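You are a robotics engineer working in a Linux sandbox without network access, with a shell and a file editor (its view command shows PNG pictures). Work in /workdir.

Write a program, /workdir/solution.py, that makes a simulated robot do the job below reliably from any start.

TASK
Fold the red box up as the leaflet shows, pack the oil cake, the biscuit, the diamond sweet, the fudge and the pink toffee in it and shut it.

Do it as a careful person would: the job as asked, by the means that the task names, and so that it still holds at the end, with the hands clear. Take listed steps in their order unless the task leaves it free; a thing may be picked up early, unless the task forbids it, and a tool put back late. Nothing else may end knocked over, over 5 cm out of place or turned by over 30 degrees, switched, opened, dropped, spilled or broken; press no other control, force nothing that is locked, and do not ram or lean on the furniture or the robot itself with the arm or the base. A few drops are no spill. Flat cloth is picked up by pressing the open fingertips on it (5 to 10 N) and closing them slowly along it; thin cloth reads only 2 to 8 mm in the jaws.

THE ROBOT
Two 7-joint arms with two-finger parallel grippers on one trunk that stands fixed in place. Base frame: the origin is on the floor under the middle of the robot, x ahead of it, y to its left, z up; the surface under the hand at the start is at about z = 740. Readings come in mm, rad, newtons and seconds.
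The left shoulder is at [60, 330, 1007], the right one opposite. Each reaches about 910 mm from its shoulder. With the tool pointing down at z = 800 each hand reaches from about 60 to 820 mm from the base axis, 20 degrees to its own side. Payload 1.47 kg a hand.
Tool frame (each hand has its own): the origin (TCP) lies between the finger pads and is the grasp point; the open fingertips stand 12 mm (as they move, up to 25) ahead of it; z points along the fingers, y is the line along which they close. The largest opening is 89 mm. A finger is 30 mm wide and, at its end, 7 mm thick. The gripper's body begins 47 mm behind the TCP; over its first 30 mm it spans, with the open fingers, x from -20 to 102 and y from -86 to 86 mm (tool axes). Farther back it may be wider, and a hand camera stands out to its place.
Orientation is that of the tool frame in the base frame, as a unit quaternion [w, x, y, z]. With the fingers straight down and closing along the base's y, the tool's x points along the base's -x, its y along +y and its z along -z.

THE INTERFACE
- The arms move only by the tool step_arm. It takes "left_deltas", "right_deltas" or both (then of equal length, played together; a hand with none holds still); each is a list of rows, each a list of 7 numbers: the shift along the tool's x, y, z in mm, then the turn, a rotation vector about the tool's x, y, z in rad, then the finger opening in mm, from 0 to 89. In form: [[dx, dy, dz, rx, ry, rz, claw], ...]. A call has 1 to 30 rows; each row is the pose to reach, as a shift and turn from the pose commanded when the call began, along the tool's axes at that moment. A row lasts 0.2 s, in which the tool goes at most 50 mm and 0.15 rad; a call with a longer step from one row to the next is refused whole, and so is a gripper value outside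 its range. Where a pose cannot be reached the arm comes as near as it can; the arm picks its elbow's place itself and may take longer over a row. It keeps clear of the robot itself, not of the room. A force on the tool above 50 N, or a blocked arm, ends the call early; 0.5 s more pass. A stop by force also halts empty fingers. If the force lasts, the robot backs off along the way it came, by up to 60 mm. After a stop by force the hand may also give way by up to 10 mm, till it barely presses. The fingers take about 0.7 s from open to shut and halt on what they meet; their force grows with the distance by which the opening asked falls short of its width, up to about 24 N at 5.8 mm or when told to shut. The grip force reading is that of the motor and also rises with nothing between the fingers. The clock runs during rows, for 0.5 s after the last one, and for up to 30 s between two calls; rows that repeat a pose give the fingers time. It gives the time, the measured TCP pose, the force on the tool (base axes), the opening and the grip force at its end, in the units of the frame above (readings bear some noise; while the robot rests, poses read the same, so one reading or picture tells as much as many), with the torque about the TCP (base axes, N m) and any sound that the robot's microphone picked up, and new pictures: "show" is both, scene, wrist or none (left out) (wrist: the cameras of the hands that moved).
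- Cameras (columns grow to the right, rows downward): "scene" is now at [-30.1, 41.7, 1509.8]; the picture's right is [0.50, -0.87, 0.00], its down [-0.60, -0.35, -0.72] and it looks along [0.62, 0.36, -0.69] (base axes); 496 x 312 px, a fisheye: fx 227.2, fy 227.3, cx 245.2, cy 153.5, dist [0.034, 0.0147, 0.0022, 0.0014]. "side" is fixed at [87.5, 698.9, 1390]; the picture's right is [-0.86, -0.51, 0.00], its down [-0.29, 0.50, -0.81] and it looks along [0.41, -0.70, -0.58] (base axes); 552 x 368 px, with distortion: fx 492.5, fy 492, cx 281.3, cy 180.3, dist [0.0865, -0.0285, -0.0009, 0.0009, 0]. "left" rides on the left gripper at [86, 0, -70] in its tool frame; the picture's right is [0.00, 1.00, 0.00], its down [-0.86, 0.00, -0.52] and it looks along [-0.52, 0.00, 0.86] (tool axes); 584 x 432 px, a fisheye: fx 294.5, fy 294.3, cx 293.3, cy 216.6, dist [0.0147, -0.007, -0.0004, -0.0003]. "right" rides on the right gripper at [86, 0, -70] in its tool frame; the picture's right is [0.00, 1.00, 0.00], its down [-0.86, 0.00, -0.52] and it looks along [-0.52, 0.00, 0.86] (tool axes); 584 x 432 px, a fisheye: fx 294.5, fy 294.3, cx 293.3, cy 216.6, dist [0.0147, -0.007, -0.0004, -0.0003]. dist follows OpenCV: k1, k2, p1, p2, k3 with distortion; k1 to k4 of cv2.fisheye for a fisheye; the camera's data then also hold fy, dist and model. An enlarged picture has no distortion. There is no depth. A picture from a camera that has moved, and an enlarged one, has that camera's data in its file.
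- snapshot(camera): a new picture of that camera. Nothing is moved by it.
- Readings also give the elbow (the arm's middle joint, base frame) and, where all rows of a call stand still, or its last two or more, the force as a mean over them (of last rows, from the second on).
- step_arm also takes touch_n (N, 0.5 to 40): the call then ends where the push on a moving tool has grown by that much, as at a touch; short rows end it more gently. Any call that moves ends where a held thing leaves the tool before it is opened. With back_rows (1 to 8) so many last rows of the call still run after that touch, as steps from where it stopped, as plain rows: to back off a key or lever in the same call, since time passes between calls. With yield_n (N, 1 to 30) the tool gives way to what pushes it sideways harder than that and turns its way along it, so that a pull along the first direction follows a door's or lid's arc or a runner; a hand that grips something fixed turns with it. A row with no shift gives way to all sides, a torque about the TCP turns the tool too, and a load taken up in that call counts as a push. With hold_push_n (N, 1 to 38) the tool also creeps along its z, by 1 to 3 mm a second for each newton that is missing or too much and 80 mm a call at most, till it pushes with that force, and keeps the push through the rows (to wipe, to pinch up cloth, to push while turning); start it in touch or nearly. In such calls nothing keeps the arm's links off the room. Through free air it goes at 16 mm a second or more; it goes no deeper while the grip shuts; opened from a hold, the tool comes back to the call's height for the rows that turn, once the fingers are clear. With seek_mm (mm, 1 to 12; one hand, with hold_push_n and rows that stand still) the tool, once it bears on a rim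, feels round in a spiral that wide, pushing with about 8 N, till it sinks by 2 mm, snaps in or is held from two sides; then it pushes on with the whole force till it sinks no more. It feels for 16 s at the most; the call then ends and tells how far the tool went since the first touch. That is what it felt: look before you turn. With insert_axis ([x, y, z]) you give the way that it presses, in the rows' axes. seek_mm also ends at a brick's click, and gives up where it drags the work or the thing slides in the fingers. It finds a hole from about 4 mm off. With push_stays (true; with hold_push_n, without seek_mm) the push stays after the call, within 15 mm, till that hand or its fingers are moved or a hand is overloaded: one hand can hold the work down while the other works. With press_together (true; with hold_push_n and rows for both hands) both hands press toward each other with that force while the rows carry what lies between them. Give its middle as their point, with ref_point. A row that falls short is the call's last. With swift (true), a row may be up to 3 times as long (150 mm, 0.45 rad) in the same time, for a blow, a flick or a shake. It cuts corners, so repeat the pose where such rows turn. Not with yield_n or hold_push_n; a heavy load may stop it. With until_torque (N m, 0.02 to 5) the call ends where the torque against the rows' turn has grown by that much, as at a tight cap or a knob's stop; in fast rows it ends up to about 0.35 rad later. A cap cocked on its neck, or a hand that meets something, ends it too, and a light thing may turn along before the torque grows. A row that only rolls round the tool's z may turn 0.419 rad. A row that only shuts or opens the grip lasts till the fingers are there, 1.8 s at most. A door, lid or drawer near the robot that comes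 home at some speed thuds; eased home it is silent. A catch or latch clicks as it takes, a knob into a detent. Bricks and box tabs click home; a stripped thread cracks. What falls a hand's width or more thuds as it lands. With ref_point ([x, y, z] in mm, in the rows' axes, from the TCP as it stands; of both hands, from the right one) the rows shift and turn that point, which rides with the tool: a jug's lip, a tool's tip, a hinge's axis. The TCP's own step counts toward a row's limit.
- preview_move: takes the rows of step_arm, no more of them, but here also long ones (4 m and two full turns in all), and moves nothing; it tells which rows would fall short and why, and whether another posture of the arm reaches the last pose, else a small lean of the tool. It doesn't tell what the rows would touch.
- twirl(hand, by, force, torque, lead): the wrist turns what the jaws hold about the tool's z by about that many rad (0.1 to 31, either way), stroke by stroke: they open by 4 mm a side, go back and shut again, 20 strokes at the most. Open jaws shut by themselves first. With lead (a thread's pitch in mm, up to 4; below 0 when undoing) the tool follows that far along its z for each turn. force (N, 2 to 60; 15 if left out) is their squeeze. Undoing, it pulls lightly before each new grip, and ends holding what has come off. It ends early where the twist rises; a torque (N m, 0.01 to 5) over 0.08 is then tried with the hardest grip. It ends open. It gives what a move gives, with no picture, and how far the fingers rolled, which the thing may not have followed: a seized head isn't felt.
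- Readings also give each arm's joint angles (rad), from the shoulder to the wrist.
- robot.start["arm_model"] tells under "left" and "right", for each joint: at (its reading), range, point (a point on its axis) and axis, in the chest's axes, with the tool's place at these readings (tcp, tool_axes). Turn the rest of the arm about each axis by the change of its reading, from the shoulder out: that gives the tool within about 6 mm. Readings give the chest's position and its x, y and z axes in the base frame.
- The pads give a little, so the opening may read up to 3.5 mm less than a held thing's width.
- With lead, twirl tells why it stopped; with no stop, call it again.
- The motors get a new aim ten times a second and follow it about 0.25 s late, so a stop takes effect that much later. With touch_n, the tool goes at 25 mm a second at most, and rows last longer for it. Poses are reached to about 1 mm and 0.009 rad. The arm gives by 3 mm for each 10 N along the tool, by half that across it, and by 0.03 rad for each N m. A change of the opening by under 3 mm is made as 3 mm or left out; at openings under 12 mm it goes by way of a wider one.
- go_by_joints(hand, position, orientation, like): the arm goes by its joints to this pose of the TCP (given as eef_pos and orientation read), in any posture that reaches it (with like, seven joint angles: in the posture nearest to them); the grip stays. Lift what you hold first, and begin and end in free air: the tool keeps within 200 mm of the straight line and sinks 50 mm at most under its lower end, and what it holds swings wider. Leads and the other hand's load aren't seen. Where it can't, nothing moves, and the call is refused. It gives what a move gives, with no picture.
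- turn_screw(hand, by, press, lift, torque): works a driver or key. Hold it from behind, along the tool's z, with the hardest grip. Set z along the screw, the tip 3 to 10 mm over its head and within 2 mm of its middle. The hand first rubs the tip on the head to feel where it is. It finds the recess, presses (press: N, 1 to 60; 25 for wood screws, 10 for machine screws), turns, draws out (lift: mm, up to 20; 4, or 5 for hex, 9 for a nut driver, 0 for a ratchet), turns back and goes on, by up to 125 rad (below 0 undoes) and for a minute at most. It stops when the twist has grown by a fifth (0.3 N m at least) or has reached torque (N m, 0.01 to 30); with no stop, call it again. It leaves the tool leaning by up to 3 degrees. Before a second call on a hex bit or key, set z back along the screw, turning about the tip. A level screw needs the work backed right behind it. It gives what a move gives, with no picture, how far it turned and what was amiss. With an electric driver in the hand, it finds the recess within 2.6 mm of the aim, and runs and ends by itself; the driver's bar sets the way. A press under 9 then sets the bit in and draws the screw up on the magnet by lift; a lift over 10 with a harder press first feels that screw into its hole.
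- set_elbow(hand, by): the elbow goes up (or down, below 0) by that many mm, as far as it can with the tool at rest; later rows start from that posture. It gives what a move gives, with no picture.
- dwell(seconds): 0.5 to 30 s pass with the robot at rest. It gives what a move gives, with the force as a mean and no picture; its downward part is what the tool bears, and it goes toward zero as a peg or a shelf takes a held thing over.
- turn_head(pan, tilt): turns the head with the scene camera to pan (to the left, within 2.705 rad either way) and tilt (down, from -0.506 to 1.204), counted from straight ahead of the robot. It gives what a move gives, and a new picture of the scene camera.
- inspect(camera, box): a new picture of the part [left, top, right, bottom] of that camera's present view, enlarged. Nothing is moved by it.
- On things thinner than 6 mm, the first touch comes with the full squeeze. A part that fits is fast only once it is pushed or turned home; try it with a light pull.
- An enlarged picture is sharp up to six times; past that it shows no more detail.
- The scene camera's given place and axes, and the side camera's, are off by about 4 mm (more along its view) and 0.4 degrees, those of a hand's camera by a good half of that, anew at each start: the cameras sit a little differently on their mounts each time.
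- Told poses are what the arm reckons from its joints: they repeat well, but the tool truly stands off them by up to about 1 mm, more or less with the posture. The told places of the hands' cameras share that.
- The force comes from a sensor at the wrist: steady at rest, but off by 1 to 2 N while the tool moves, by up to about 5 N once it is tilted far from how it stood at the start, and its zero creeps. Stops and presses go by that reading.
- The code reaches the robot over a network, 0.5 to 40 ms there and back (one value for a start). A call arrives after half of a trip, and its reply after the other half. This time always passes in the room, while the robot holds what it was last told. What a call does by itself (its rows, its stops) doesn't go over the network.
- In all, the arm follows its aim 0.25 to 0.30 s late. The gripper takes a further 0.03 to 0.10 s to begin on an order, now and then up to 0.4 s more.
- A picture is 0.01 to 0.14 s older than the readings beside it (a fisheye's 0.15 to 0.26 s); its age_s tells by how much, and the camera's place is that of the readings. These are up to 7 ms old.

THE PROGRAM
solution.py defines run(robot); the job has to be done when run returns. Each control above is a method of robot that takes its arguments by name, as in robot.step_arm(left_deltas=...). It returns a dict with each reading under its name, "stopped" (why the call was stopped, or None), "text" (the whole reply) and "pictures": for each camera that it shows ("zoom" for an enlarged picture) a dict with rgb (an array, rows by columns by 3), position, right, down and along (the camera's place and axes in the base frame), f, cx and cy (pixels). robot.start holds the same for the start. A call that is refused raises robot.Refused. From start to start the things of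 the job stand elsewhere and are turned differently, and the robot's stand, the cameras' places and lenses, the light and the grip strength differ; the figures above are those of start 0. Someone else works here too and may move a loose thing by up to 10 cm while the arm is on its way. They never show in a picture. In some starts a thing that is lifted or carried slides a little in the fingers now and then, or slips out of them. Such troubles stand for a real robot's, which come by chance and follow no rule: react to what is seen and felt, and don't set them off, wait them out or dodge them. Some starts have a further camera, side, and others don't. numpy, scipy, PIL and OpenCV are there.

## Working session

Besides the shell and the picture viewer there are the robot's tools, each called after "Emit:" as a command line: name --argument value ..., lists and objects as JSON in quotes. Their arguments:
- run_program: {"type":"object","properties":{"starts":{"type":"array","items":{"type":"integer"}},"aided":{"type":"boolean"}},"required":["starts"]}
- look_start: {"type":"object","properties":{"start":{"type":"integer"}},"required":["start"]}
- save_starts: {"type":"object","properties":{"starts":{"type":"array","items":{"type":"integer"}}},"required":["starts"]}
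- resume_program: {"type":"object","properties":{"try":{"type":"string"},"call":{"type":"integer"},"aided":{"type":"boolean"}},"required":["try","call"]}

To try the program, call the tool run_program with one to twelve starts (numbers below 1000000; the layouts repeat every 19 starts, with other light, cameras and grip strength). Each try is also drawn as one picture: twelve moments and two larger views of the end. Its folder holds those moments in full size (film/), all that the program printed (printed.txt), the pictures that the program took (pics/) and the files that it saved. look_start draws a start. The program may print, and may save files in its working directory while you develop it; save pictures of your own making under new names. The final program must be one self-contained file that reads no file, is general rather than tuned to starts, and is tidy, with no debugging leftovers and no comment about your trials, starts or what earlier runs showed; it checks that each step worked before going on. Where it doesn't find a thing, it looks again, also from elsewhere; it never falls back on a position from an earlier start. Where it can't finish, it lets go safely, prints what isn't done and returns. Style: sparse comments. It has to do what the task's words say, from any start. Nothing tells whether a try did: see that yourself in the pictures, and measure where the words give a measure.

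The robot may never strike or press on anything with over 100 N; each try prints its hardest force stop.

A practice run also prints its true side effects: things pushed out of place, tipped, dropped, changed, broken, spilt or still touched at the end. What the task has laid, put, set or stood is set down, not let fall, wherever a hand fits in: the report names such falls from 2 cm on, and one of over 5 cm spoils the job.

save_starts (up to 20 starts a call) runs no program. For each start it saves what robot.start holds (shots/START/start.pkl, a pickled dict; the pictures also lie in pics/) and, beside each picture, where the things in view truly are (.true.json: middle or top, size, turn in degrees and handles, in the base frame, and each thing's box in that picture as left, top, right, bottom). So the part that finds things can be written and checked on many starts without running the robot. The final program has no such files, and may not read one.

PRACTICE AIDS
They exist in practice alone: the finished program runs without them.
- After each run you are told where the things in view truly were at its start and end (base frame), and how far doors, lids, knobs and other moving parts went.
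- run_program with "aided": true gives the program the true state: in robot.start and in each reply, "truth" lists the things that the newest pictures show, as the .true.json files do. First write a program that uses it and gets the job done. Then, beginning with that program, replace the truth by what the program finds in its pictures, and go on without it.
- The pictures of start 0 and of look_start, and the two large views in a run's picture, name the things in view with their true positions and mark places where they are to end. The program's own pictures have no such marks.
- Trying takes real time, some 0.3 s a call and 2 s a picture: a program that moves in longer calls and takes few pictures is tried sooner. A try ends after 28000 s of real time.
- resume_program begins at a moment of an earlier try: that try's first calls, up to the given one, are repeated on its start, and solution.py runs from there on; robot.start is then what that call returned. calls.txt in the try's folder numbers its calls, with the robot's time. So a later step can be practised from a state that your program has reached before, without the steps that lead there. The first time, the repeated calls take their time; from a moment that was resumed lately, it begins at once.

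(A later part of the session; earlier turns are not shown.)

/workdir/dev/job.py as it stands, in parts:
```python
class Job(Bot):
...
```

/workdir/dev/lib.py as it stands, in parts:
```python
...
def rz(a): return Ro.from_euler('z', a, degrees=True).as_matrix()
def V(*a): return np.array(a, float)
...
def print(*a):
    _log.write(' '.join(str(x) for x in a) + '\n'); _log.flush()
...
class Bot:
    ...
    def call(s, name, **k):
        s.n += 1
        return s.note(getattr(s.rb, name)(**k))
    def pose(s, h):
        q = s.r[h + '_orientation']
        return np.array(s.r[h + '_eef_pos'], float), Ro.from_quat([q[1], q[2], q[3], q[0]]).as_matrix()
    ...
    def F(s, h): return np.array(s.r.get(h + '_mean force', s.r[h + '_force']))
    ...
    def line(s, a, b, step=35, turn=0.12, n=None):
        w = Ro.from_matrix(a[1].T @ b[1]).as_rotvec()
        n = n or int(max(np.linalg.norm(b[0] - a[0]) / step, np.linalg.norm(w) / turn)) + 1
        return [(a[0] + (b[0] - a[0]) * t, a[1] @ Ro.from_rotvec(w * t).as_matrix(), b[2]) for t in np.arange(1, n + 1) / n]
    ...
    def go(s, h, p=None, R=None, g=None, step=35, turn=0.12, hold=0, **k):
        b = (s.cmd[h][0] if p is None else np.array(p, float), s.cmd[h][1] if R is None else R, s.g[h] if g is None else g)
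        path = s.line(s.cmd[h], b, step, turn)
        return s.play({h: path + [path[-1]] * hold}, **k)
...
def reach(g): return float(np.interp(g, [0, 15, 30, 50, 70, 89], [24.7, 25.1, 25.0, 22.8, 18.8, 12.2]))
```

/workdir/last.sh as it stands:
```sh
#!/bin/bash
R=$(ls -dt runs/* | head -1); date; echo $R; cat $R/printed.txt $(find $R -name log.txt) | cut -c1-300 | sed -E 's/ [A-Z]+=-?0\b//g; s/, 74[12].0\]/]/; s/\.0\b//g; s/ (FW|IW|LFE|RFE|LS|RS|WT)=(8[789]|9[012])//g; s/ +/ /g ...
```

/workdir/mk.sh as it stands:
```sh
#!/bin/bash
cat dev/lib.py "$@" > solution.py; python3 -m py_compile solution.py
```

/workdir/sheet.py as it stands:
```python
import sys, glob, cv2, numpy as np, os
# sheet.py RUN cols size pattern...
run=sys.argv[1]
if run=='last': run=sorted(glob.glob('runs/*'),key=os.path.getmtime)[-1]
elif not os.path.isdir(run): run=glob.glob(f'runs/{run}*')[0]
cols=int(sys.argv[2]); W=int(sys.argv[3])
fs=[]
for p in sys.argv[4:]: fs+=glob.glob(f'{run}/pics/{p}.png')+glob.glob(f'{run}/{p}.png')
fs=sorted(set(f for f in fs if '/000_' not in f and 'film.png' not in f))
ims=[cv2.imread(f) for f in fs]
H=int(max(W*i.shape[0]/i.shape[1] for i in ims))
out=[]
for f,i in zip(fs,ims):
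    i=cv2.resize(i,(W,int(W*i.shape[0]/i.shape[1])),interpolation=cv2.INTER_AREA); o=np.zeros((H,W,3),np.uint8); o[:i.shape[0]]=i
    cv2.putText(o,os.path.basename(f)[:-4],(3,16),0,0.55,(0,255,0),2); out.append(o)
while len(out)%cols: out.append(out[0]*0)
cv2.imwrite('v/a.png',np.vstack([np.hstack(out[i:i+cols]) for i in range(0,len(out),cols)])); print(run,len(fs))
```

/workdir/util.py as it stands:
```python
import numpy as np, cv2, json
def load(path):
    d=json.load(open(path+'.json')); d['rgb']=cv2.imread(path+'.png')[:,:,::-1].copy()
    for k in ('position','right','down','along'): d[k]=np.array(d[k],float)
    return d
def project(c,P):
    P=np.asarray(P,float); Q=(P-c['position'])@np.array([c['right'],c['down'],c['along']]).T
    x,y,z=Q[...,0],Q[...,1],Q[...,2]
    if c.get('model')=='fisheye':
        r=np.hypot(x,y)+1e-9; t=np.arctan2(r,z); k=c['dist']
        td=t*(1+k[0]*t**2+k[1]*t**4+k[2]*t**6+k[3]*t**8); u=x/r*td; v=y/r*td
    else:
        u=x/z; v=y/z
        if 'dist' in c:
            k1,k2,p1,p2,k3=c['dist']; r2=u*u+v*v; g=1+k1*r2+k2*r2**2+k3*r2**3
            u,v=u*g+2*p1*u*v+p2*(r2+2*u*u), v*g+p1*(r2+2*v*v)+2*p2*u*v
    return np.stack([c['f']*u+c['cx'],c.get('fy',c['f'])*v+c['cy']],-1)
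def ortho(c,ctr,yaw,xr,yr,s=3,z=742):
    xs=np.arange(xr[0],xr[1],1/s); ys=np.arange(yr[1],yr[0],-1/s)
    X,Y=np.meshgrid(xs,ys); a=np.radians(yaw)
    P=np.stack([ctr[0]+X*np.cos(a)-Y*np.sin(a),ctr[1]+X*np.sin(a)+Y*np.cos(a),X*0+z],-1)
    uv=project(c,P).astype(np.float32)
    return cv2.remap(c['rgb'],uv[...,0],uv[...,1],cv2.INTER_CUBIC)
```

Emit:
resume_program --try "039_start14" --call 156 --aided true

```text
start 14: the program ran to its end; ended at 366 s after 20 calls; force stops 0; side effects: none; picture: runs/040_start14/film.png
truly, at the start (base frame, mm): red box middle [522.0, -128.0, 741.0], turned 170.0 degrees; oil cake middle [601.0, 210.0, 762.0], turned 91.0 degrees; red box inside top [522.0, -130.0, 743.0], turned 170.0 degrees; biscuit middle [562.0, 137.0, 756.0], turned 91.0 degrees; diamond sweet middle [519.0, 208.0, 756.0], turned 99.0 degrees; fudge middle [480.0, 135.0, 758.0], turned 175.0 degrees; pink toffee middle [437.0, 206.0, 757.0], turned 84.0 degrees; red box right side middle [417.0, -110.0, 741.0], turned to -0.0 degrees (shut 90.0, open 0.0); red box front wall middle [541.0, -23.0, 741.0], turned to -0.0 degrees (shut 90.0, open 0.0); red box right front ear middle [436.0, -4.0, 741.0], turned to -0.0 degrees (shut 90.0, open 0.0); red box wall top middle [546.0, 5.0, 741.0], turned to -0.0 degrees (shut 90.0, open 0.0); red box back wall middle [503.0, -233.0, 741.0], turned to -0.0 degrees (shut 90.0, open 0.0); red box left side middle [627.0, -147.0, 741.0], turned to -0.0 degrees (shut 90.0, open 0.0); red box inner wall middle [550.0, 33.0, 741.0], turned to 0.0 degrees (shut 90.0, open 0.0); red box right back ear middle [399.0, -214.0, 741.0], turned to 0.0 degrees (shut 90.0, open 0.0); red box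 left front ear middle [646.0, -41.0, 741.0], turned to -0.0 degrees (shut 90.0, open 0.0)
truly, at the end (base frame, mm): red box middle [531.0, -114.0, 741.0], turned 170.0 degrees; oil cake middle [601.0, 210.0, 762.0], turned 91.0 degrees; red box inside top [531.0, -116.0, 743.0], turned 170.0 degrees; biscuit middle [562.0, 137.0, 756.0], turned 91.0 degrees; diamond sweet middle [519.0, 208.0, 756.0], turned 99.0 degrees; fudge middle [480.0, 135.0, 758.0], turned 175.0 degrees; pink toffee middle [437.0, 206.0, 757.0], turned 84.0 degrees; red box wall top middle [545.0, -37.0, 792.0], turned to 85.9 degrees (shut 90.0, open 0.0); red box front wall middle [546.0, -33.0, 767.0], turned to 89.4 degrees (shut 90.0, open 0.0); red box inner wall middle [544.0, -40.0, 767.0], turned to 93.3 degrees (shut 90.0, open 0.0); red box lid flap middle [544.0, -44.0, 765.0], turned to 88.2 degrees (shut 90.0, open 0.0); red box left front ear middle [597.0, -46.0, 767.0], turned to 89.6 degrees (shut 90.0, open 0.0); red box lid middle [531.0, -119.0, 788.0], turned to 92.0 degrees (shut 90.0, open 0.0); leaf-lined board middle [520.0, 172.0, 744.0], turned 91.0 degrees; red box right lid wing middle [455.0, -103.0, 769.0], turned to 87.9 degrees (shut 90.0, open 0.0); red box left lid wing middle [608.0, -130.0, 769.0], turned to 87.9 degrees (shut 90.0, open 0.0)
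truly, parts that move: red box right side turns from 90 (shut) to 0 (open) degrees: -0 at the start, -0 to 89.5 on the way, 89.5 at the end; red box front wall turns from 90 (shut) to 0 (open) degrees: -0 at the start, -0 to 89.7 on the way, 89.4 at the end; red box right front ear turns from 90 (shut) to 0 (open) degrees: -0 at the start, -0 to -0 on the way, -0 at the end; red box wall top turns from 90 (shut) to 0 (open) degrees: -0 at the start, -0 to 87 on the way, 85.9 at the end; red box back wall turns from 90 (shut) to 0 (open) degrees: -0 at the start, -0 to -0 on the way, -0 at the end; red box left side turns from 90 (shut) to 0 (open) degrees: -0 at the start, -0 to 89.1 on the way, 89 at the end; red box inner wall turns from 90 (shut) to 0 (open) degrees: 0 at the start, 0 to 93.5 on the way, 93.3 at the end; red box right back ear turns from 90 (shut) to 0 (open) degrees: 0 at the start, 0 to 0 on the way, 0 at the end
```

```bash
cd /workdir && ./last.sh && python3 sheet.py last 3 400 '*side' '*right'
```

```text
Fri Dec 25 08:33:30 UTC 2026
runs/040_start14
 box [531, -113] 170 0 IW=93 LLW=82 L=12 LF=84 RLW=83 WT=86
[ -0.4 -78.8 53.2]
[4] t=341.6 ramp (2) | l e=[ 0.6 -0.4 3.9] F=[0. 0.5 4.9] w=0 | r e=[0. 0.2 0.1] F=[ 0.1 -0.2 0.2] w=0
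 box [531, -114] 170 0 IW=93 LLW=82 L=12 LF=84 RLW=83 WT=86
[5] t=345.4 push (16) | l e=[1.5 1.8 2.5] F=[-0.3 3.1 4.1] w=0 | r e=[0.6 0.4 0.6] F=[ 0.7 -1. 1.9] w=0
 box [531, -114] 170 0 IW=93 LLW=87 L=69 LF=102 RLW=87 WT=86
[6] t=347 down 80 | l e=[1.5 1.7 2.5] F=[0.2 3. 4. ] w=0 | r e=[ 0.2 -0.1 1.1] F=[-0.5 -1.8 2.5] w=0
 box [531, -114] 170 0 IW=93 LLW=88 L=79 LF=108 RLW=88 WT=86
[ -0.2 -46.6 77.5]
 box [531, -114] 170 0 IW=93 LLW=88 L=79 LF=108 RLW=88 WT=86
[8] t=348.2 ramp out (3) | l e=[0.3 0.4 0.5] F=[0.5 0.3 0.3] w=0 | r e=[0.1 0.3 0.2] F=[-0.3 -0.3 1. ] w=0
 box [531, -114] 170 0 IW=93 LLW=88 L=79 LF=97 RLW=88 WT=86
[9] t=349.4 down 86 | l e=[0.3 0.4 0.4] F=[0.5 0.7 0.2] w=0 | r e=[0.4 0.4 0.7] F=[0.2 0.1 1.2] w=0
 box [531, -114] 170 0 IW=93 LLW=88 L=85 LF=94 RLW=88 WT=86
[ -0.4 -49.1 64.2]
[10] t=350.8 down 93 | l e=[0.2 0.3 0.5] F=[0.3 0.7 0.4] w=0 | r e=[ 0.3 -0.3 1.1] F=[-0.1 -0.1 2.4] w=0
 box [531, -114] 170 0 IW=93 LLW=88 L=92 LF=89 RLW=88 WT=86
[ -0.4 -48.9 49.5]
 box [531, -114] 170 0 IW=93 LLW=88 L=92 LF=89 RLW=88 WT=86
[12] t=352.1 down 96 | l e=[0.1 0.4 0.5] F=[0.4 0.9 0.4] w=0 | r e=[ 0.4 -0.2 0. ] F=[-0.5 -0.3 2.9] w=0
 box [531, -114] 170 0 IW=93 LLW=88 L=92 LF=88 RLW=88 WT=86
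[ -0.4 -49. 48.1]
[13] t=353.1 off (2) | l e=[0.2 0.3 0.5] F=[0.5 0.6 0.2] w=0 | r e=[-0.4 -0.3 -1. ] F=[-0.3 -0.1 0. ] w=0
 box [531, -114] 170 0 IW=93 LLW=88 L=92 LF=88 RLW=88 WT=86
 box [531, -114] 170 0 IW=93 LLW=88 L=92 LF=88 RLW=88 WT=86
[15] t=355.1 off (6) | l e=[0. 0.7 0.4] F=[ 0.6 0.4 -0.4] w=0 | r e=[ 0.6 0.5 -0.4] F=[-0.2 -0.1 0.1] w=0
 box [531, -114] 170 0 IW=93 LLW=88 L=92 LF=88 RLW=88 WT=86
 box [531, -114] 170 0 IW=93 LLW=88 L=92 LF=88 RLW=88 WT=86
 box [531, -114] 170 0 IW=93 LLW=88 L=92 LF=88 RLW=88 WT=86
 box [531, -114] 170 0 IW=93 LLW=88 L=92 LF=88 RLW=88 WT=86
 box [531, -114] 170 0 IW=93 LLW=88 L=92 LF=88 RLW=88 WT=86
runs/040_start14 8
```

View /workdir/v/a.png

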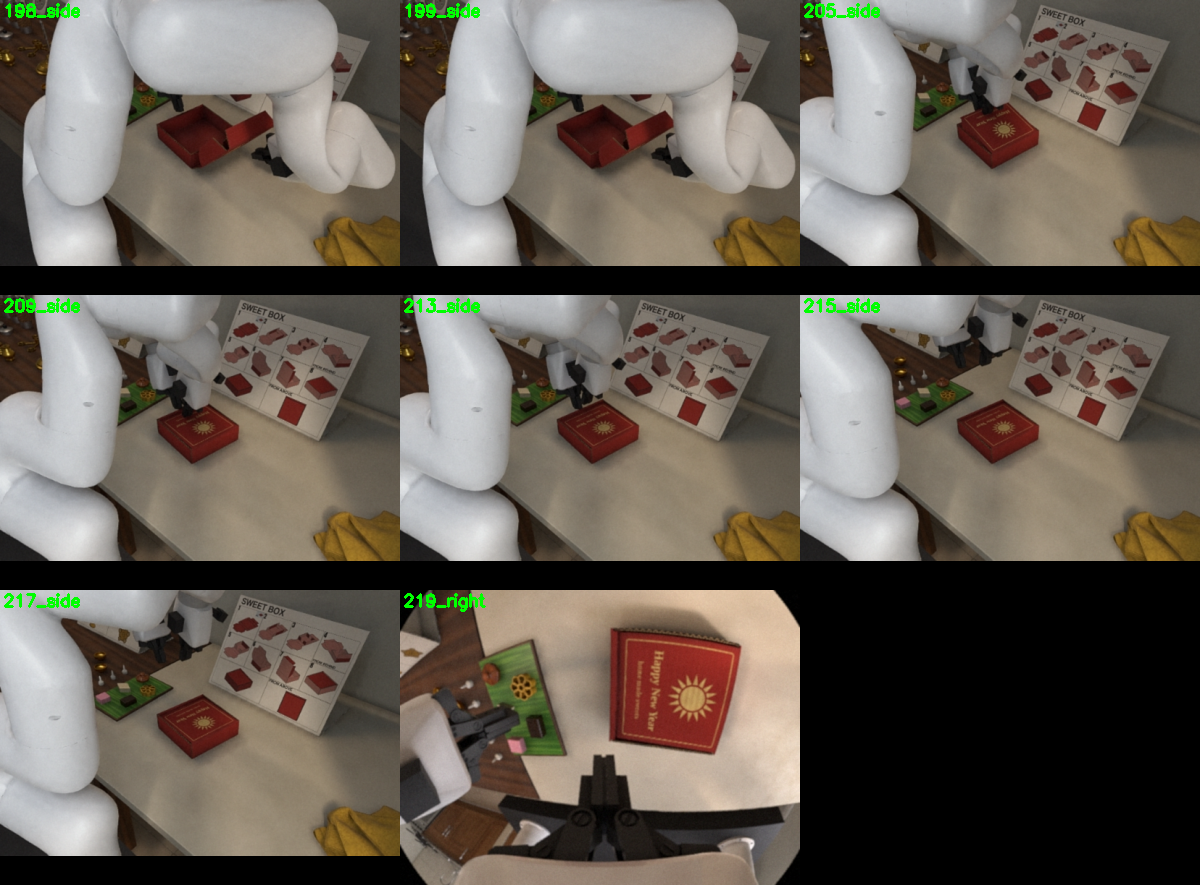

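```bash
cd /workdir && ls runs/040_start14/pics | tail -8; python3 - <<'E'
import json,glob
for f in sorted(glob.glob('runs/040_start14/pics/*true*'))[-3:]: print(f)
E
```

```text
215_side.json
215_side.png
217_side.json
217_side.png
218_scene.json
218_scene.png
219_right.json
219_right.png
```

```bash
cd /workdir && python3 - <<'E'
import json,glob,numpy as np
N=['oil cake','biscuit','diamond sweet','fudge','pink toffee']
for s in range(19):
    T={}
    for f in glob.glob(f'shots/{s}/pics/*.true.json'):
        for t in json.load(open(f))['things']: T[t['name']]=t
    b=T.get('leaf-lined board',{})
    print(s,'B',[int(v) for v in b.get('centre',[0,0])[:2]],b.get('yaw'),*[f"|{int(T[n]['centre'][0])},{int(T[n]['centre'][1])},{int(T[n]['yaw'])} {'x'.join(str(int(v)) for v in T[n]['size'])}" if n in T else '|-' for n in N])
E
python3 - <<'E'
import sys; sys.path.insert(0,'/workdir')
import os; os.chdir('/workdir')
from util import *
import glob
ims=[]
for s in range(19):
    T={}
    for f in glob.glob(f'shots/{s}/pics/*.true.json'):
        for t in json.load(open(f))['things']: T[t['name']]=t
    best=None
    b=T.get('leaf-lined board')
    ctr=b['centre'][:2] if b else np.mean([T[n]['centre'][:2] for n in ('oil cake','fudge','pink toffee','biscuit') if n in T],0)
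    for cam in ('left','right'):
        c=load(f'shots/{s}/pics/000_{cam}'); P=np.r_[ctr,755]; d=P-c['position']; a=d@c['along']/np.linalg.norm(d)
        if best is None or a>best[0]: best=(a,c)
    im=ortho(best[1],ctr,-90,(-125,125),(-160,160),1,755); cv2.putText(im,str(s),(3,16),0,.6,(255,255,0),2); ims.append(im)
ims+= [ims[0]*0]*2
cv2.imwrite('v/b.png',np.vstack([np.hstack(ims[i:i+7]) for i in range(0,21,7)])[:,:,::-1])
E
```

```text
0 B [0, 0] None |423,190,-88 47x47x29 |462,263,-88 49x49x16 |505,193,-80 58x38x17 |544,266,-4 44x30x20 |587,196,-95 34x34x18
1 B [0, 0] None |642,264,102 47x47x29 |617,185,102 49x49x16 |562,247,110 58x38x17 |536,168,-174 44x30x20 |482,230,95 34x34x18
2 B [0, 0] None |587,89,80 47x47x29 |535,25,80 49x49x16 |507,103,88 58x38x17 |454,39,164 44x30x20 |426,117,73 34x34x18
3 B [0, 0] None |660,172,118 47x47x29 |658,89,118 49x49x16 |588,133,126 58x38x17 |586,50,-158 44x30x20 |516,94,111 34x34x18
4 B [0, 0] None |494,45,-95 47x47x29 |541,113,-95 49x49x16 |576,38,-87 58x38x17 |623,106,-11 44x30x20 |657,31,-102 34x34x18
5 B [0, 0] None |502,185,-90 47x47x29 |542,257,-90 49x49x16 |584,186,-82 58x38x17 |624,258,-6 44x30x20 |666,187,-97 34x34x18
6 B [0, 0] None |393,113,-87 47x47x29 |430,187,-87 49x49x16 |475,118,-79 58x38x17 |512,192,-3 44x30x20 |557,122,-94 34x34x18
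7 B [0, 0] None |599,124,109 47x47x29 |584,43,109 49x49x16 |521,97,117 58x38x17 |506,16,-167 44x30x20 |444,70,102 34x34x18
8 B [0, 0] None |556,83,-104 47x47x29 |614,143,-104 49x49x16 |636,63,-96 58x38x17 |693,123,-20 44x30x20 |715,43,-111 34x34x18
9 B [532, 106] -101.0 |445,86,-101 47x47x29 |499,149,-101 49x49x16 |525,71,-93 58x38x17 |579,134,-17 44x30x20 |606,55,-108 34x34x18
10 B [0, 0] None |757,173,92 47x47x29 |718,100,92 49x49x16 |675,171,100 58x38x17 |636,98,176 44x30x20 |593,168,85 34x34x18
11 B [468, 256] 103.0 |540,309,103 47x47x29 |516,230,103 49x49x16 |460,291,111 58x38x17 |436,212,-173 44x30x20 |380,273,96 34x34x18
12 B [0, 0] None |387,79,-106 47x47x29 |446,137,-106 49x49x16 |466,57,-98 58x38x17 |525,115,-22 44x30x20 |545,35,-113 34x34x18
13 B [0, 0] None |599,198,68 47x47x29 |534,147,68 49x49x16 |523,229,76 58x38x17 |458,177,152 44x30x20 |447,259,61 34x34x18
14 B [0, 0] None |601,210,91 47x47x29 |562,137,91 49x49x16 |519,208,99 58x38x17 |480,135,175 44x30x20 |437,206,84 34x34x18
15 B [525, 119] -73.0 |456,61,-73 47x47x29 |475,142,-73 49x49x16 |535,85,-65 58x38x17 |554,166,11 44x30x20 |614,108,-80 34x34x18
16 B [593, 136] 80.0 |680,157,80 47x47x29 |627,94,80 49x49x16 |599,172,88 58x38x17 |546,108,164 44x30x20 |518,186,73 34x34x18
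17 B [446, 99] -72.0 |380,39,-72 47x47x29 |396,120,-72 49x49x16 |458,65,-64 58x38x17 |474,146,12 44x30x20 |535,90,-79 34x34x18
18 B [485, 144] -112.0 |395,141,-112 47x47x29 |461,193,-112 49x49x16 |471,111,-104 58x38x17 |537,162,-28 44x30x20 |547,80,-119 34x34x18
```

View /workdir/v/b.png

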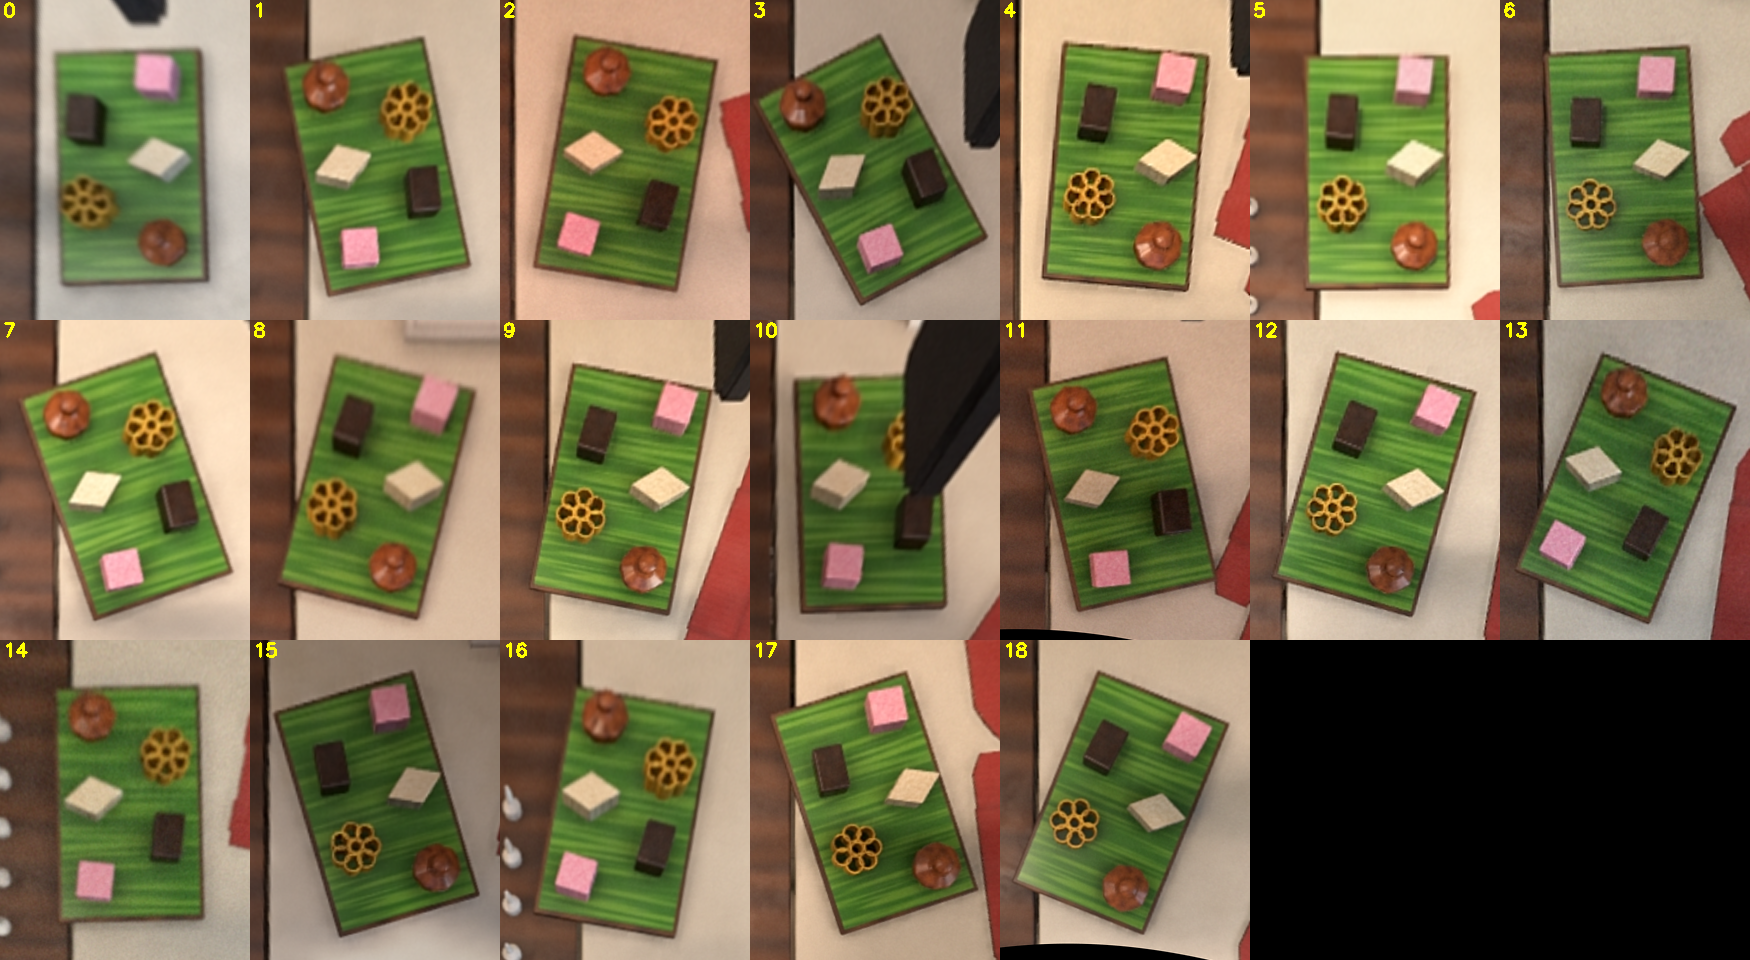

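```bash
cd /workdir && cat > dev/e22.py <<'E'
SW = {'oil cake': (47, 0), 'biscuit': (49, 0), 'diamond sweet': (31.8, 56.8), 'fudge': (30, 90), 'pink toffee': (34, 0)}
def run(robot):
    b = Job(robot); b.call('snapshot', camera='scene')
    for n, (w, a) in SW.items():
        t = b.T[n]; az = (t['yaw'] + a - 90 + 90) % 180 - 90; R = rz(az) @ D
        p = V(*t['centre'][:2], 750.5 + reach(w)); g = w + 16
        b.go('left', p + V(0, 0, 70), R, g); b.go('left', p, R, g, hold=1)
        b.call('snapshot', camera='left'); print(n, b.T[n]['centre'], b.T[n]['size'], b.F('left'))
        for d in (8, 3, 8, 2, 8, 1, 8, 0, 8, -1, 8, -2, 8):
            b.go('left', g=w + d, hold=2)
            if d != 8 or n == 'oil cake': print('  ', d, round(b.r['left_gripper_width'] - w, 1), b.r['left_grasp_force'], b.F('left').round(1), b.r.get('heard', ''))
        b.go('left', p + V(0, 0, 70), R, g); b.call('snapshot', camera='left'); print(n, b.T[n]['centre'], b.T[n]['size'])
    print(b.r['text']); print(list(b.r))
E
./mk.sh dev/moves.py dev/job.py dev/e22.py
```

```text
(no output)
```

Emit:
run_program --starts '[14]' --aided true

```text
start 14: the program ran to its end; ended at 113 s after 91 calls; force stops 0; side effects: none; picture: runs/041_start14/film.png
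truly, at the start (base frame, mm): red box middle [522.0, -128.0, 741.0], turned 170.0 degrees; oil cake middle [601.0, 210.0, 762.0], turned 91.0 degrees; red box inside top [522.0, -130.0, 743.0], turned 170.0 degrees; biscuit middle [562.0, 137.0, 756.0], turned 91.0 degrees; diamond sweet middle [519.0, 208.0, 756.0], turned 99.0 degrees; fudge middle [480.0, 135.0, 758.0], turned 175.0 degrees; pink toffee middle [437.0, 206.0, 757.0], turned 84.0 degrees; red box right side middle [417.0, -110.0, 741.0], turned to -0.0 degrees (shut 90.0, open 0.0); red box front wall middle [541.0, -23.0, 741.0], turned to -0.0 degrees (shut 90.0, open 0.0); red box right front ear middle [436.0, -4.0, 741.0], turned to -0.0 degrees (shut 90.0, open 0.0); red box wall top middle [546.0, 5.0, 741.0], turned to -0.0 degrees (shut 90.0, open 0.0); red box back wall middle [503.0, -233.0, 741.0], turned to -0.0 degrees (shut 90.0, open 0.0); red box left side middle [627.0, -147.0, 741.0], turned to -0.0 degrees (shut 90.0, open 0.0); red box inner wall middle [550.0, 33.0, 741.0], turned to 0.0 degrees (shut 90.0, open 0.0); red box right back ear middle [399.0, -214.0, 741.0], turned to 0.0 degrees (shut 90.0, open 0.0); red box left front ear middle [646.0, -41.0, 741.0], turned to -0.0 degrees (shut 90.0, open 0.0)
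truly, at the end (base frame, mm): red box middle [522.0, -128.0, 741.0], turned 170.0 degrees; oil cake middle [601.0, 210.0, 762.0], turned 91.0 degrees; red box inside top [522.0, -130.0, 743.0], turned 170.0 degrees; biscuit middle [562.0, 137.0, 756.0], turned 91.0 degrees; diamond sweet middle [519.0, 208.0, 756.0], turned 99.0 degrees; fudge middle [480.0, 135.0, 758.0], turned 175.0 degrees; pink toffee middle [437.0, 206.0, 757.0], turned 84.0 degrees; leaf-lined board middle [520.0, 172.0, 744.0], turned 91.0 degrees; cotton wick middle [445.0, 302.0, 757.0], turned 90.0 degrees; cotton wick middle [395.0, 302.0, 757.0], turned 90.0 degrees; cotton wick middle [495.0, 302.0, 757.0], turned 90.0 degrees; cotton wick middle [545.0, 302.0, 757.0], turned 90.0 degrees; oil cup middle [442.0, 374.0, 751.0], turned 90.0 degrees; cotton wick middle [595.0, 302.0, 757.0], turned 90.0 degrees; oil cup middle [546.0, 374.0, 751.0], turned 90.0 degrees; red box inner wall middle [550.0, 33.0, 741.0], turned to 0.0 degrees (shut 90.0, open 0.0)
truly, parts that move: red box right side turns from 90 (shut) to 0 (open) degrees: -0 at the start, -0 to -0 on the way, -0 at the end; red box front wall turns from 90 (shut) to 0 (open) degrees: -0 at the start, -0 to -0 on the way, -0 at the end; red box right front ear turns from 90 (shut) to 0 (open) degrees: -0 at the start, -0 to -0 on the way, -0 at the end; red box wall top turns from 90 (shut) to 0 (open) degrees: -0 at the start, -0 to -0 on the way, -0 at the end; red box back wall turns from 90 (shut) to 0 (open) degrees: -0 at the start, -0 to -0 on the way, -0 at the end; red box left side turns from 90 (shut) to 0 (open) degrees: -0 at the start, -0 to -0 on the way, -0 at the end; red box inner wall turns from 90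 (shut) to 0 (open) degrees: 0 at the start, 0 to 0 on the way, 0 at the end; red box right back ear turns from 90 (shut) to 0 (open) degrees: 0 at the start, 0 to 0 on the way, 0 at the end
```

```bash
cd /workdir && ./last.sh | head -80 && python3 sheet.py last 5 360 '*left'
```

```text
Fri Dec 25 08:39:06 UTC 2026
runs/041_start14
oil cake [601, 210, 762] [47, 47, 29] [ 0.1 -0.1 0.1]
 8 7.7 0.2 [ 0. -0.1 0.2] 
 3 3 0 [ 0. -0.1 0.2] 
 8 7.7 0.1 [ 0.1 -0.1 0.2] 
 2 2 0 [ 0.1 -0. 0.1] 
 8 7.7 0.1 [ 0.1 -0. 0.2] 
 1 0.9 0.1 [ 0. -0. 0.2] 
 8 7.7 0.1 [0. 0. 0.2] 
 0 -0.1 0 [ 0.1 -0. 0.2] 
 8 7.7 0.1 [ 0. -0. 0.2] 
 -1 -1.1 0.4 [ 0.1 -0. 0.3] 
 8 8.1 0.1 [ 0.1 -0. 0.2] 
 -2 -1.8 0.2 [0. 0. 0.4] 
 8 8.1 0.1 [0.1 0. 0.2] 
oil cake [601, 210, 762] [47, 47, 29]
biscuit [562, 137, 756] [49, 49, 16] [0. 0.2 0.4]
 3 3 0.1 [-0. 0.2 0.3] 
 2 2.3 0.1 [-0. 0.2 0.2] 
 1 1 0.1 [-0. 0.3 0.2] 
 0 0.3 0 [-0. 0.3 0.2] 
 -1 0 1.5 [-0. 0.2 0. ] 
 -2 0 4.9 [-0. 0.2 0.3] 
biscuit [562, 137, 756] [49, 49, 16]
diamond sweet [519, 208, 756] [58, 38, 17] [0.1 0.3 0. ]
 3 2.5 0 [ 0.2 0.3 -0.1] 
 2 1.9 0.1 [ 0.1 0.3 -0.1] 
 1 0.5 0 [ 0.1 0.3 -0.1] 
 0 -0.2 0.4 [ 0.1 0.4 -0.1] 
 -1 -0.2 2.4 [ 0.2 0.3 -0.1] 
 -2 -0.2 5.4 [ 0.1 0.4 -0.1] 
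diamond sweet [519, 208, 756] [58, 38, 17]
fudge [480, 135, 758] [44, 30, 20] [ 0.1 0.2 -0.1]
 3 3.3 0.2 [ 0. 0.2 -0.1] 
 2 2.3 0 [ 0. 0.2 -0.2] 
 1 1.3 0.1 [ 0. 0.2 -0.1] 
 0 0.3 0 [ 0. 0.2 -0.2] 
 -1 -0.1 0.8 [ 0. 0.1 -0.2] 
 -2 -0.4 4.7 [ 0. 0.2 -0.2] 
fudge [480, 135, 758] [44, 30, 20]
pink toffee [437, 206, 757] [34, 34, 18] [ 0.1 0.2 -0.2]
 3 3.1 0.1 [ 0.1 0.2 -0.2] 
 2 2.4 0.1 [ 0.1 0.2 -0.2] 
 1 1.4 0.1 [ 0.1 0.3 -0.3] 
 0 0.3 0.1 [ 0.1 0.2 -0.3] 
 -1 0 1 [ 0.1 0.2 -0.2] 
 -2 -0.3 4.6 [ 0.1 0.2 -0.1] 
pink toffee [437, 206, 757] [34, 34, 18]
time: 113.2
left_eef_pos: [437.2, 205.5, 845.8]
left_orientation: [0.002, 0.051, 0.999, 0]
left_force: [0.4, 0.2, -0.8]
left_wrist_torque: [-0.01, 0.06, -0.01]
left_gripper_width: 50.3
left_grasp_force: 0.1
left_joint angles: [1.735, -0.276, -1.417, 2.466, -0.403, 0.757, -2.621]
left_elbow: [123.2, 393.1, 1291.1]
right_eef_pos: [492.8, -98.6, 994.7]
right_orientation: [0, 0, 1, -0.001]
right_force: [-0.1, -0.1, 0.1]
right_wrist_torque: [0.01, -0.02, 0]
right_gripper_width: 88.7
right_grasp_force: 0.1
right_joint angles: [0.099, 0.058, 0.403, 1.897, -0.026, 1.19, -2.632]
right_elbow: [122.9, -303.1, 1296.9]
left joints allow a turn about the tool's z of: [0.873, -5.934]
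chest position: [0, -0.2, 1007.2]
chest axes: [[1, 0, 0], [0, 1, 0], [0, 0, 1]]
head pan, tilt: [-0.218, 0.817]
['stopped', 'text', 'time', 'left_eef_pos', 'left_orientation', 'left_force', 'left_wrist_torque', 'left_gripper_width', 'left_grasp_force', 'left_joint angles', 'left_elbow', 'right_eef_pos', 'right_orientation', 'right_force', 'right_wrist_torque', 'right_gripper_width', 'right_grasp_force', 'righ
runs/041_start14 10
```

```bash
cd /workdir && python3 - <<'E'
from util import *
import glob
ims=[]
for s in range(19):
    c=load(f'shots/{s}/pics/000_scene')
    im=ortho(c,(550,-150),-90,(-550,550),(-450,500),.32,740); 
    for x in (300,500,700): cv2.line(im,(0,int((1050-x)*.32)),(8,int((1050-x)*.32)),(0,255,255),1)
    for y in (0,-200,-400): cv2.line(im,(int((400-y)*.32),296),(int((400-y)*.32),304),(0,255,255),1)
    cv2.putText(im,str(s),(3,16),0,.6,(255,255,0),2); ims.append(im)
ims+= [ims[0]*0]
cv2.imwrite('v/b.png',np.vstack([np.hstack(ims[i:i+5]) for i in range(0,20,5)])[:,:,::-1])
E
```

```text
(no output)
```

View /workdir/v/b.png

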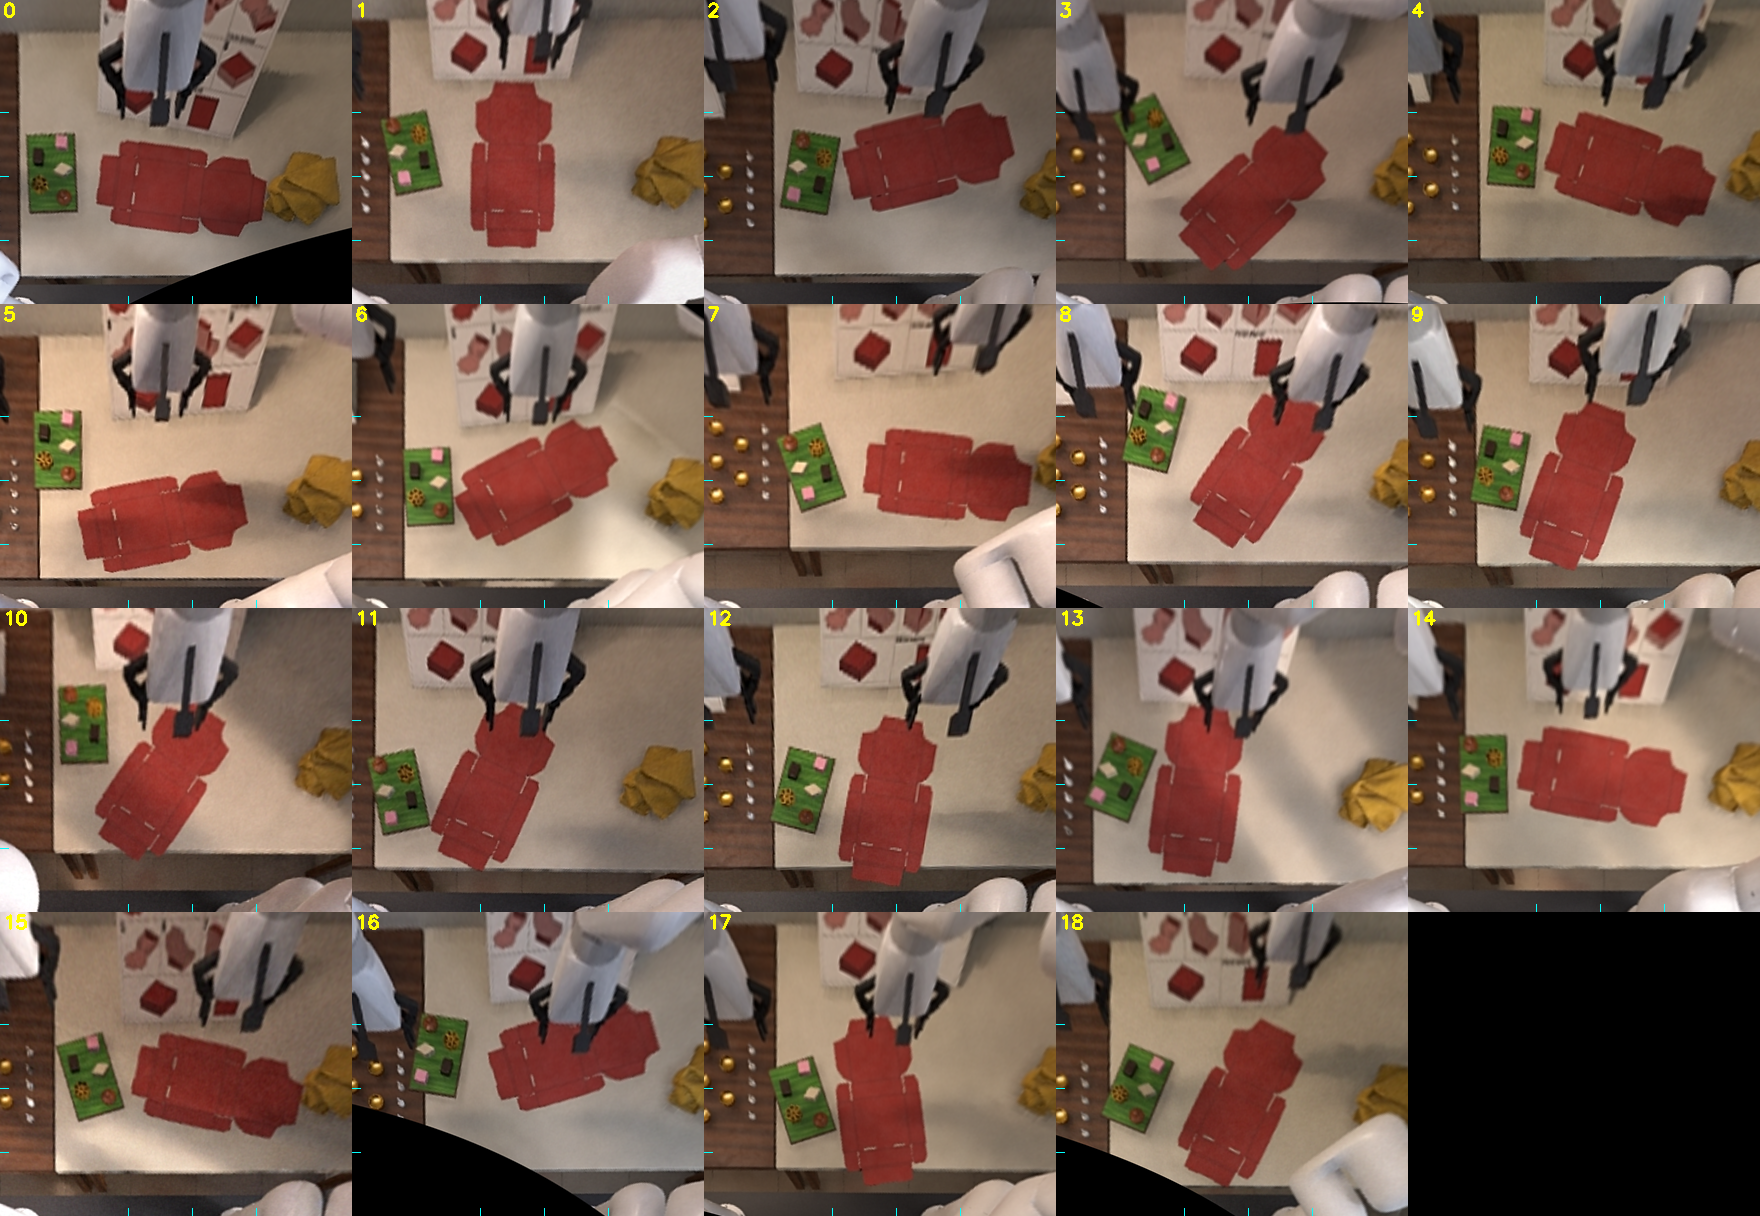

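```bash
cd /workdir && cat > /tmp/p.py <<'E'
import numpy as np, itertools
from scipy.optimize import minimize
A=np.radians(np.arange(0,360,7.5)); U=np.c_[np.cos(A),np.sin(A)]
def rot(a): return np.array([[np.cos(a),np.sin(a)],[-np.sin(a),np.cos(a)]])
rect=lambda x,y,c=0:np.array([(-x,c-y),(x,c-y),(x,c+y),(-x,c+y)],float)
dia=np.array([(29,0),(0,19),(-29,0),(0,-19)])@rot(np.radians(33.2))
S={'cake':(U[::3]*23.5,45),'bis':(U[::3]*24.5,49),'dia':(dia,31.8),'fud':(rect(22,15),30),'tof':(rect(17,17),34)}
def gap(P,Q): return ((Q@U.T).min(0)-(P@U.T).max(0)).max()
def cons(v,order):
    out=[];done=[]
    for i,n in enumerate(order):
        x,y,a=v[3*i:3*i+3]; R=rot(a/30); P=S[n][0]@R+(x,y); w=S[n][1]/2+2
        out+=[68+4-np.abs(P[:,0]).max(),64.5+4-P[:,1].max(),P[:,1].min()+61.5+2]
        L=rect(13,w+21)@R+(x,y); out+=[80-np.abs(L[:,0]).max(),L[:,1].min()+73,80-L[:,1].max()]
        for Q in done:
            out+=[gap(P,Q)]+[gap(rect(15,6.5,s*(w+6.5))@R+(x,y),Q) for s in (1,-1)]
        done.append(P)
    return np.array(out)
rng=np.random.default_rng(0); res=[]
import time; t=time.time()
while time.time()-t<150:
    order=['cake','bis','dia','fud','tof']
    base=np.array([(-38,35),(38,35),(-38,-33),(38,-33),(0,rng.uniform(-40,40))])[rng.permutation(5)]
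    v=np.c_[base,rng.uniform(-47,47,5)].ravel()
    r=minimize(lambda z:-z[-1],np.r_[v,-10],constraints=dict(type='ineq',fun=lambda z:cons(z[:-1],order)-z[-1]),method='SLSQP',options=dict(maxiter=40))
    res.append((cons(r.x[:-1],order).min(),r.x[:-1].reshape(5,3)*[1,1,57.3/30]))
res.sort(key=lambda r:-r[0]); print(len(res))
for m,v in res[:5]: print(round(m,1),v.round().astype(int).tolist())
E
python3 /tmp/p.py
```

```text
471
6.4 [[24, -32, -60], [-41, -19, 1], [48, 23, 20], [-33, 36, 68], [5, 29, -23]]
6.3 [[2, -15, 9], [-29, 34, -51], [-43, -26, 29], [34, 37, -75], [49, -27, 0]]
6.3 [[-1, -34, 65], [41, 0, 26], [29, 46, 113], [-43, 3, -3], [-32, 43, -88]]
6.1 [[-42, 27, 26], [41, -19, 26], [-4, 2, -21], [34, 37, -104], [-32, -33, 56]]
6.0 [[42, -19, -24], [-25, 38, 67], [-8, -29, 41], [34, 36, -43], [-49, -26, 0]]
```

```bash
cd /workdir && cat > dev/e23.py <<'E'
SW = {'oil cake': (45.5, 0, (42, -19)), 'biscuit': (49, 0, (-25, 38)), 'diamond sweet': (31.8, 56.8, (-8, -29)), 'fudge': (30, 90, (34, 36)), 'pink toffee': (34, 0, (-49, -26))}
def run(robot):
    b = Job(robot); b.call('snapshot', camera='scene'); data = []; last = {}
    def shot(cam, tag):
        r = b.call('snapshot', camera=cam); data.append((tag, r['pictures'][cam], dict(b.T), {h: b.pose(h) for h in ('left', 'right')}))
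        pickle.dump(data, open('data.pkl', 'wb'))
        for n in list(SW) + ['red box', 'leaf-lined board']:
            if n in b.seen:
                c = V(*b.T[n]['centre'])
                if n in last and np.linalg.norm(c - last[n]) > 4: print('  moved', tag, n, last[n], c, b.T[n]['yaw'], b.T[n]['tilt'])
                last[n] = c
    shot('scene', 'start'); t = b.T['red box']; c = V(*t['centre'][:2], 740) + rz(t['yaw']) @ V(0, 60, 0); c[0] = min(c[0], 500)
    for az in (180, 90, 0, -90):
        R = rz(az - 180) @ D; p = c + V(0, 0, 270) + R[:, 0] * 40
        b.go('right', p, R, 89); shot('right', f'view{az}')
    b.go('right', V(380, -420, 1000)); 
    r = b.call('turn_head', pan=-.2, tilt=.95); shot('scene', 'head')
    m = np.mean([b.T[n]['centre'] for n in SW], 0)
    b.go('left', V(m[0] - 20, m[1], 930), D, 89); shot('left', 'board')
    for n, (w, a, spot) in SW.items():
        t = b.T[n]; az = (t['yaw'] + a - 90 - 20) % 180 + 20; R = rz(az) @ D
        p = V(*t['centre'][:2], 750.5 + reach(w)); g = w + 16
        b.go('left', b.cmd['left'][0] * V(1, 1, 0) + V(0, 0, 850), rz(100) @ D, g)
        b.go('left', p + V(0, 0, 70), R, g); shot('left', 'over ' + n)
        p = V(*b.T[n]['centre'][:2], p[2]); b.go('left', p + V(0, 0, 70)); b.go('left', p, R, g)
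        g = w - 1.7
        for k in range(6):
            b.go('left', g=g, hold=2); f = b.r['left_grasp_force']
            if f > 2.5: break
            b.go('left', g=g + 4, hold=1); g -= (5 - f) / 3.7
        print(n, k, round(g, 1), f, b.r['left_gripper_width'])
        t = b.T['red box']; q = V(*t['centre'][:2], p[2] - 5) + rz(t['yaw']) @ V(*spot, 0); q[1] = max(q[1], -120)
        b.go('left', p + V(0, 0, 60)); b.go('left', q + V(0, 0, 65)); print('   ', b.r['left_grasp_force'], b.r['left_gripper_width'], b.r.get('heard', '')); shot('left', 'carry ' + n)
        b.go('left', q + V(0, 0, 6)); b.go('left', q - V(0, 0, 2), step=3, touch_n=1.5); z = b.pose('left')[0][2] - q[2]
        b.go('left', g=g + 7, hold=1); b.go('left', q + V(0, 0, 70)); last.pop(n); shot('left', 'put ' + n); print('    z', round(z, 1), V(*b.T[n]['centre']) - q, b.T[n]['tilt'])
E
./mk.sh dev/moves.py dev/job.py dev/e23.py
```

```text
(no output)
```

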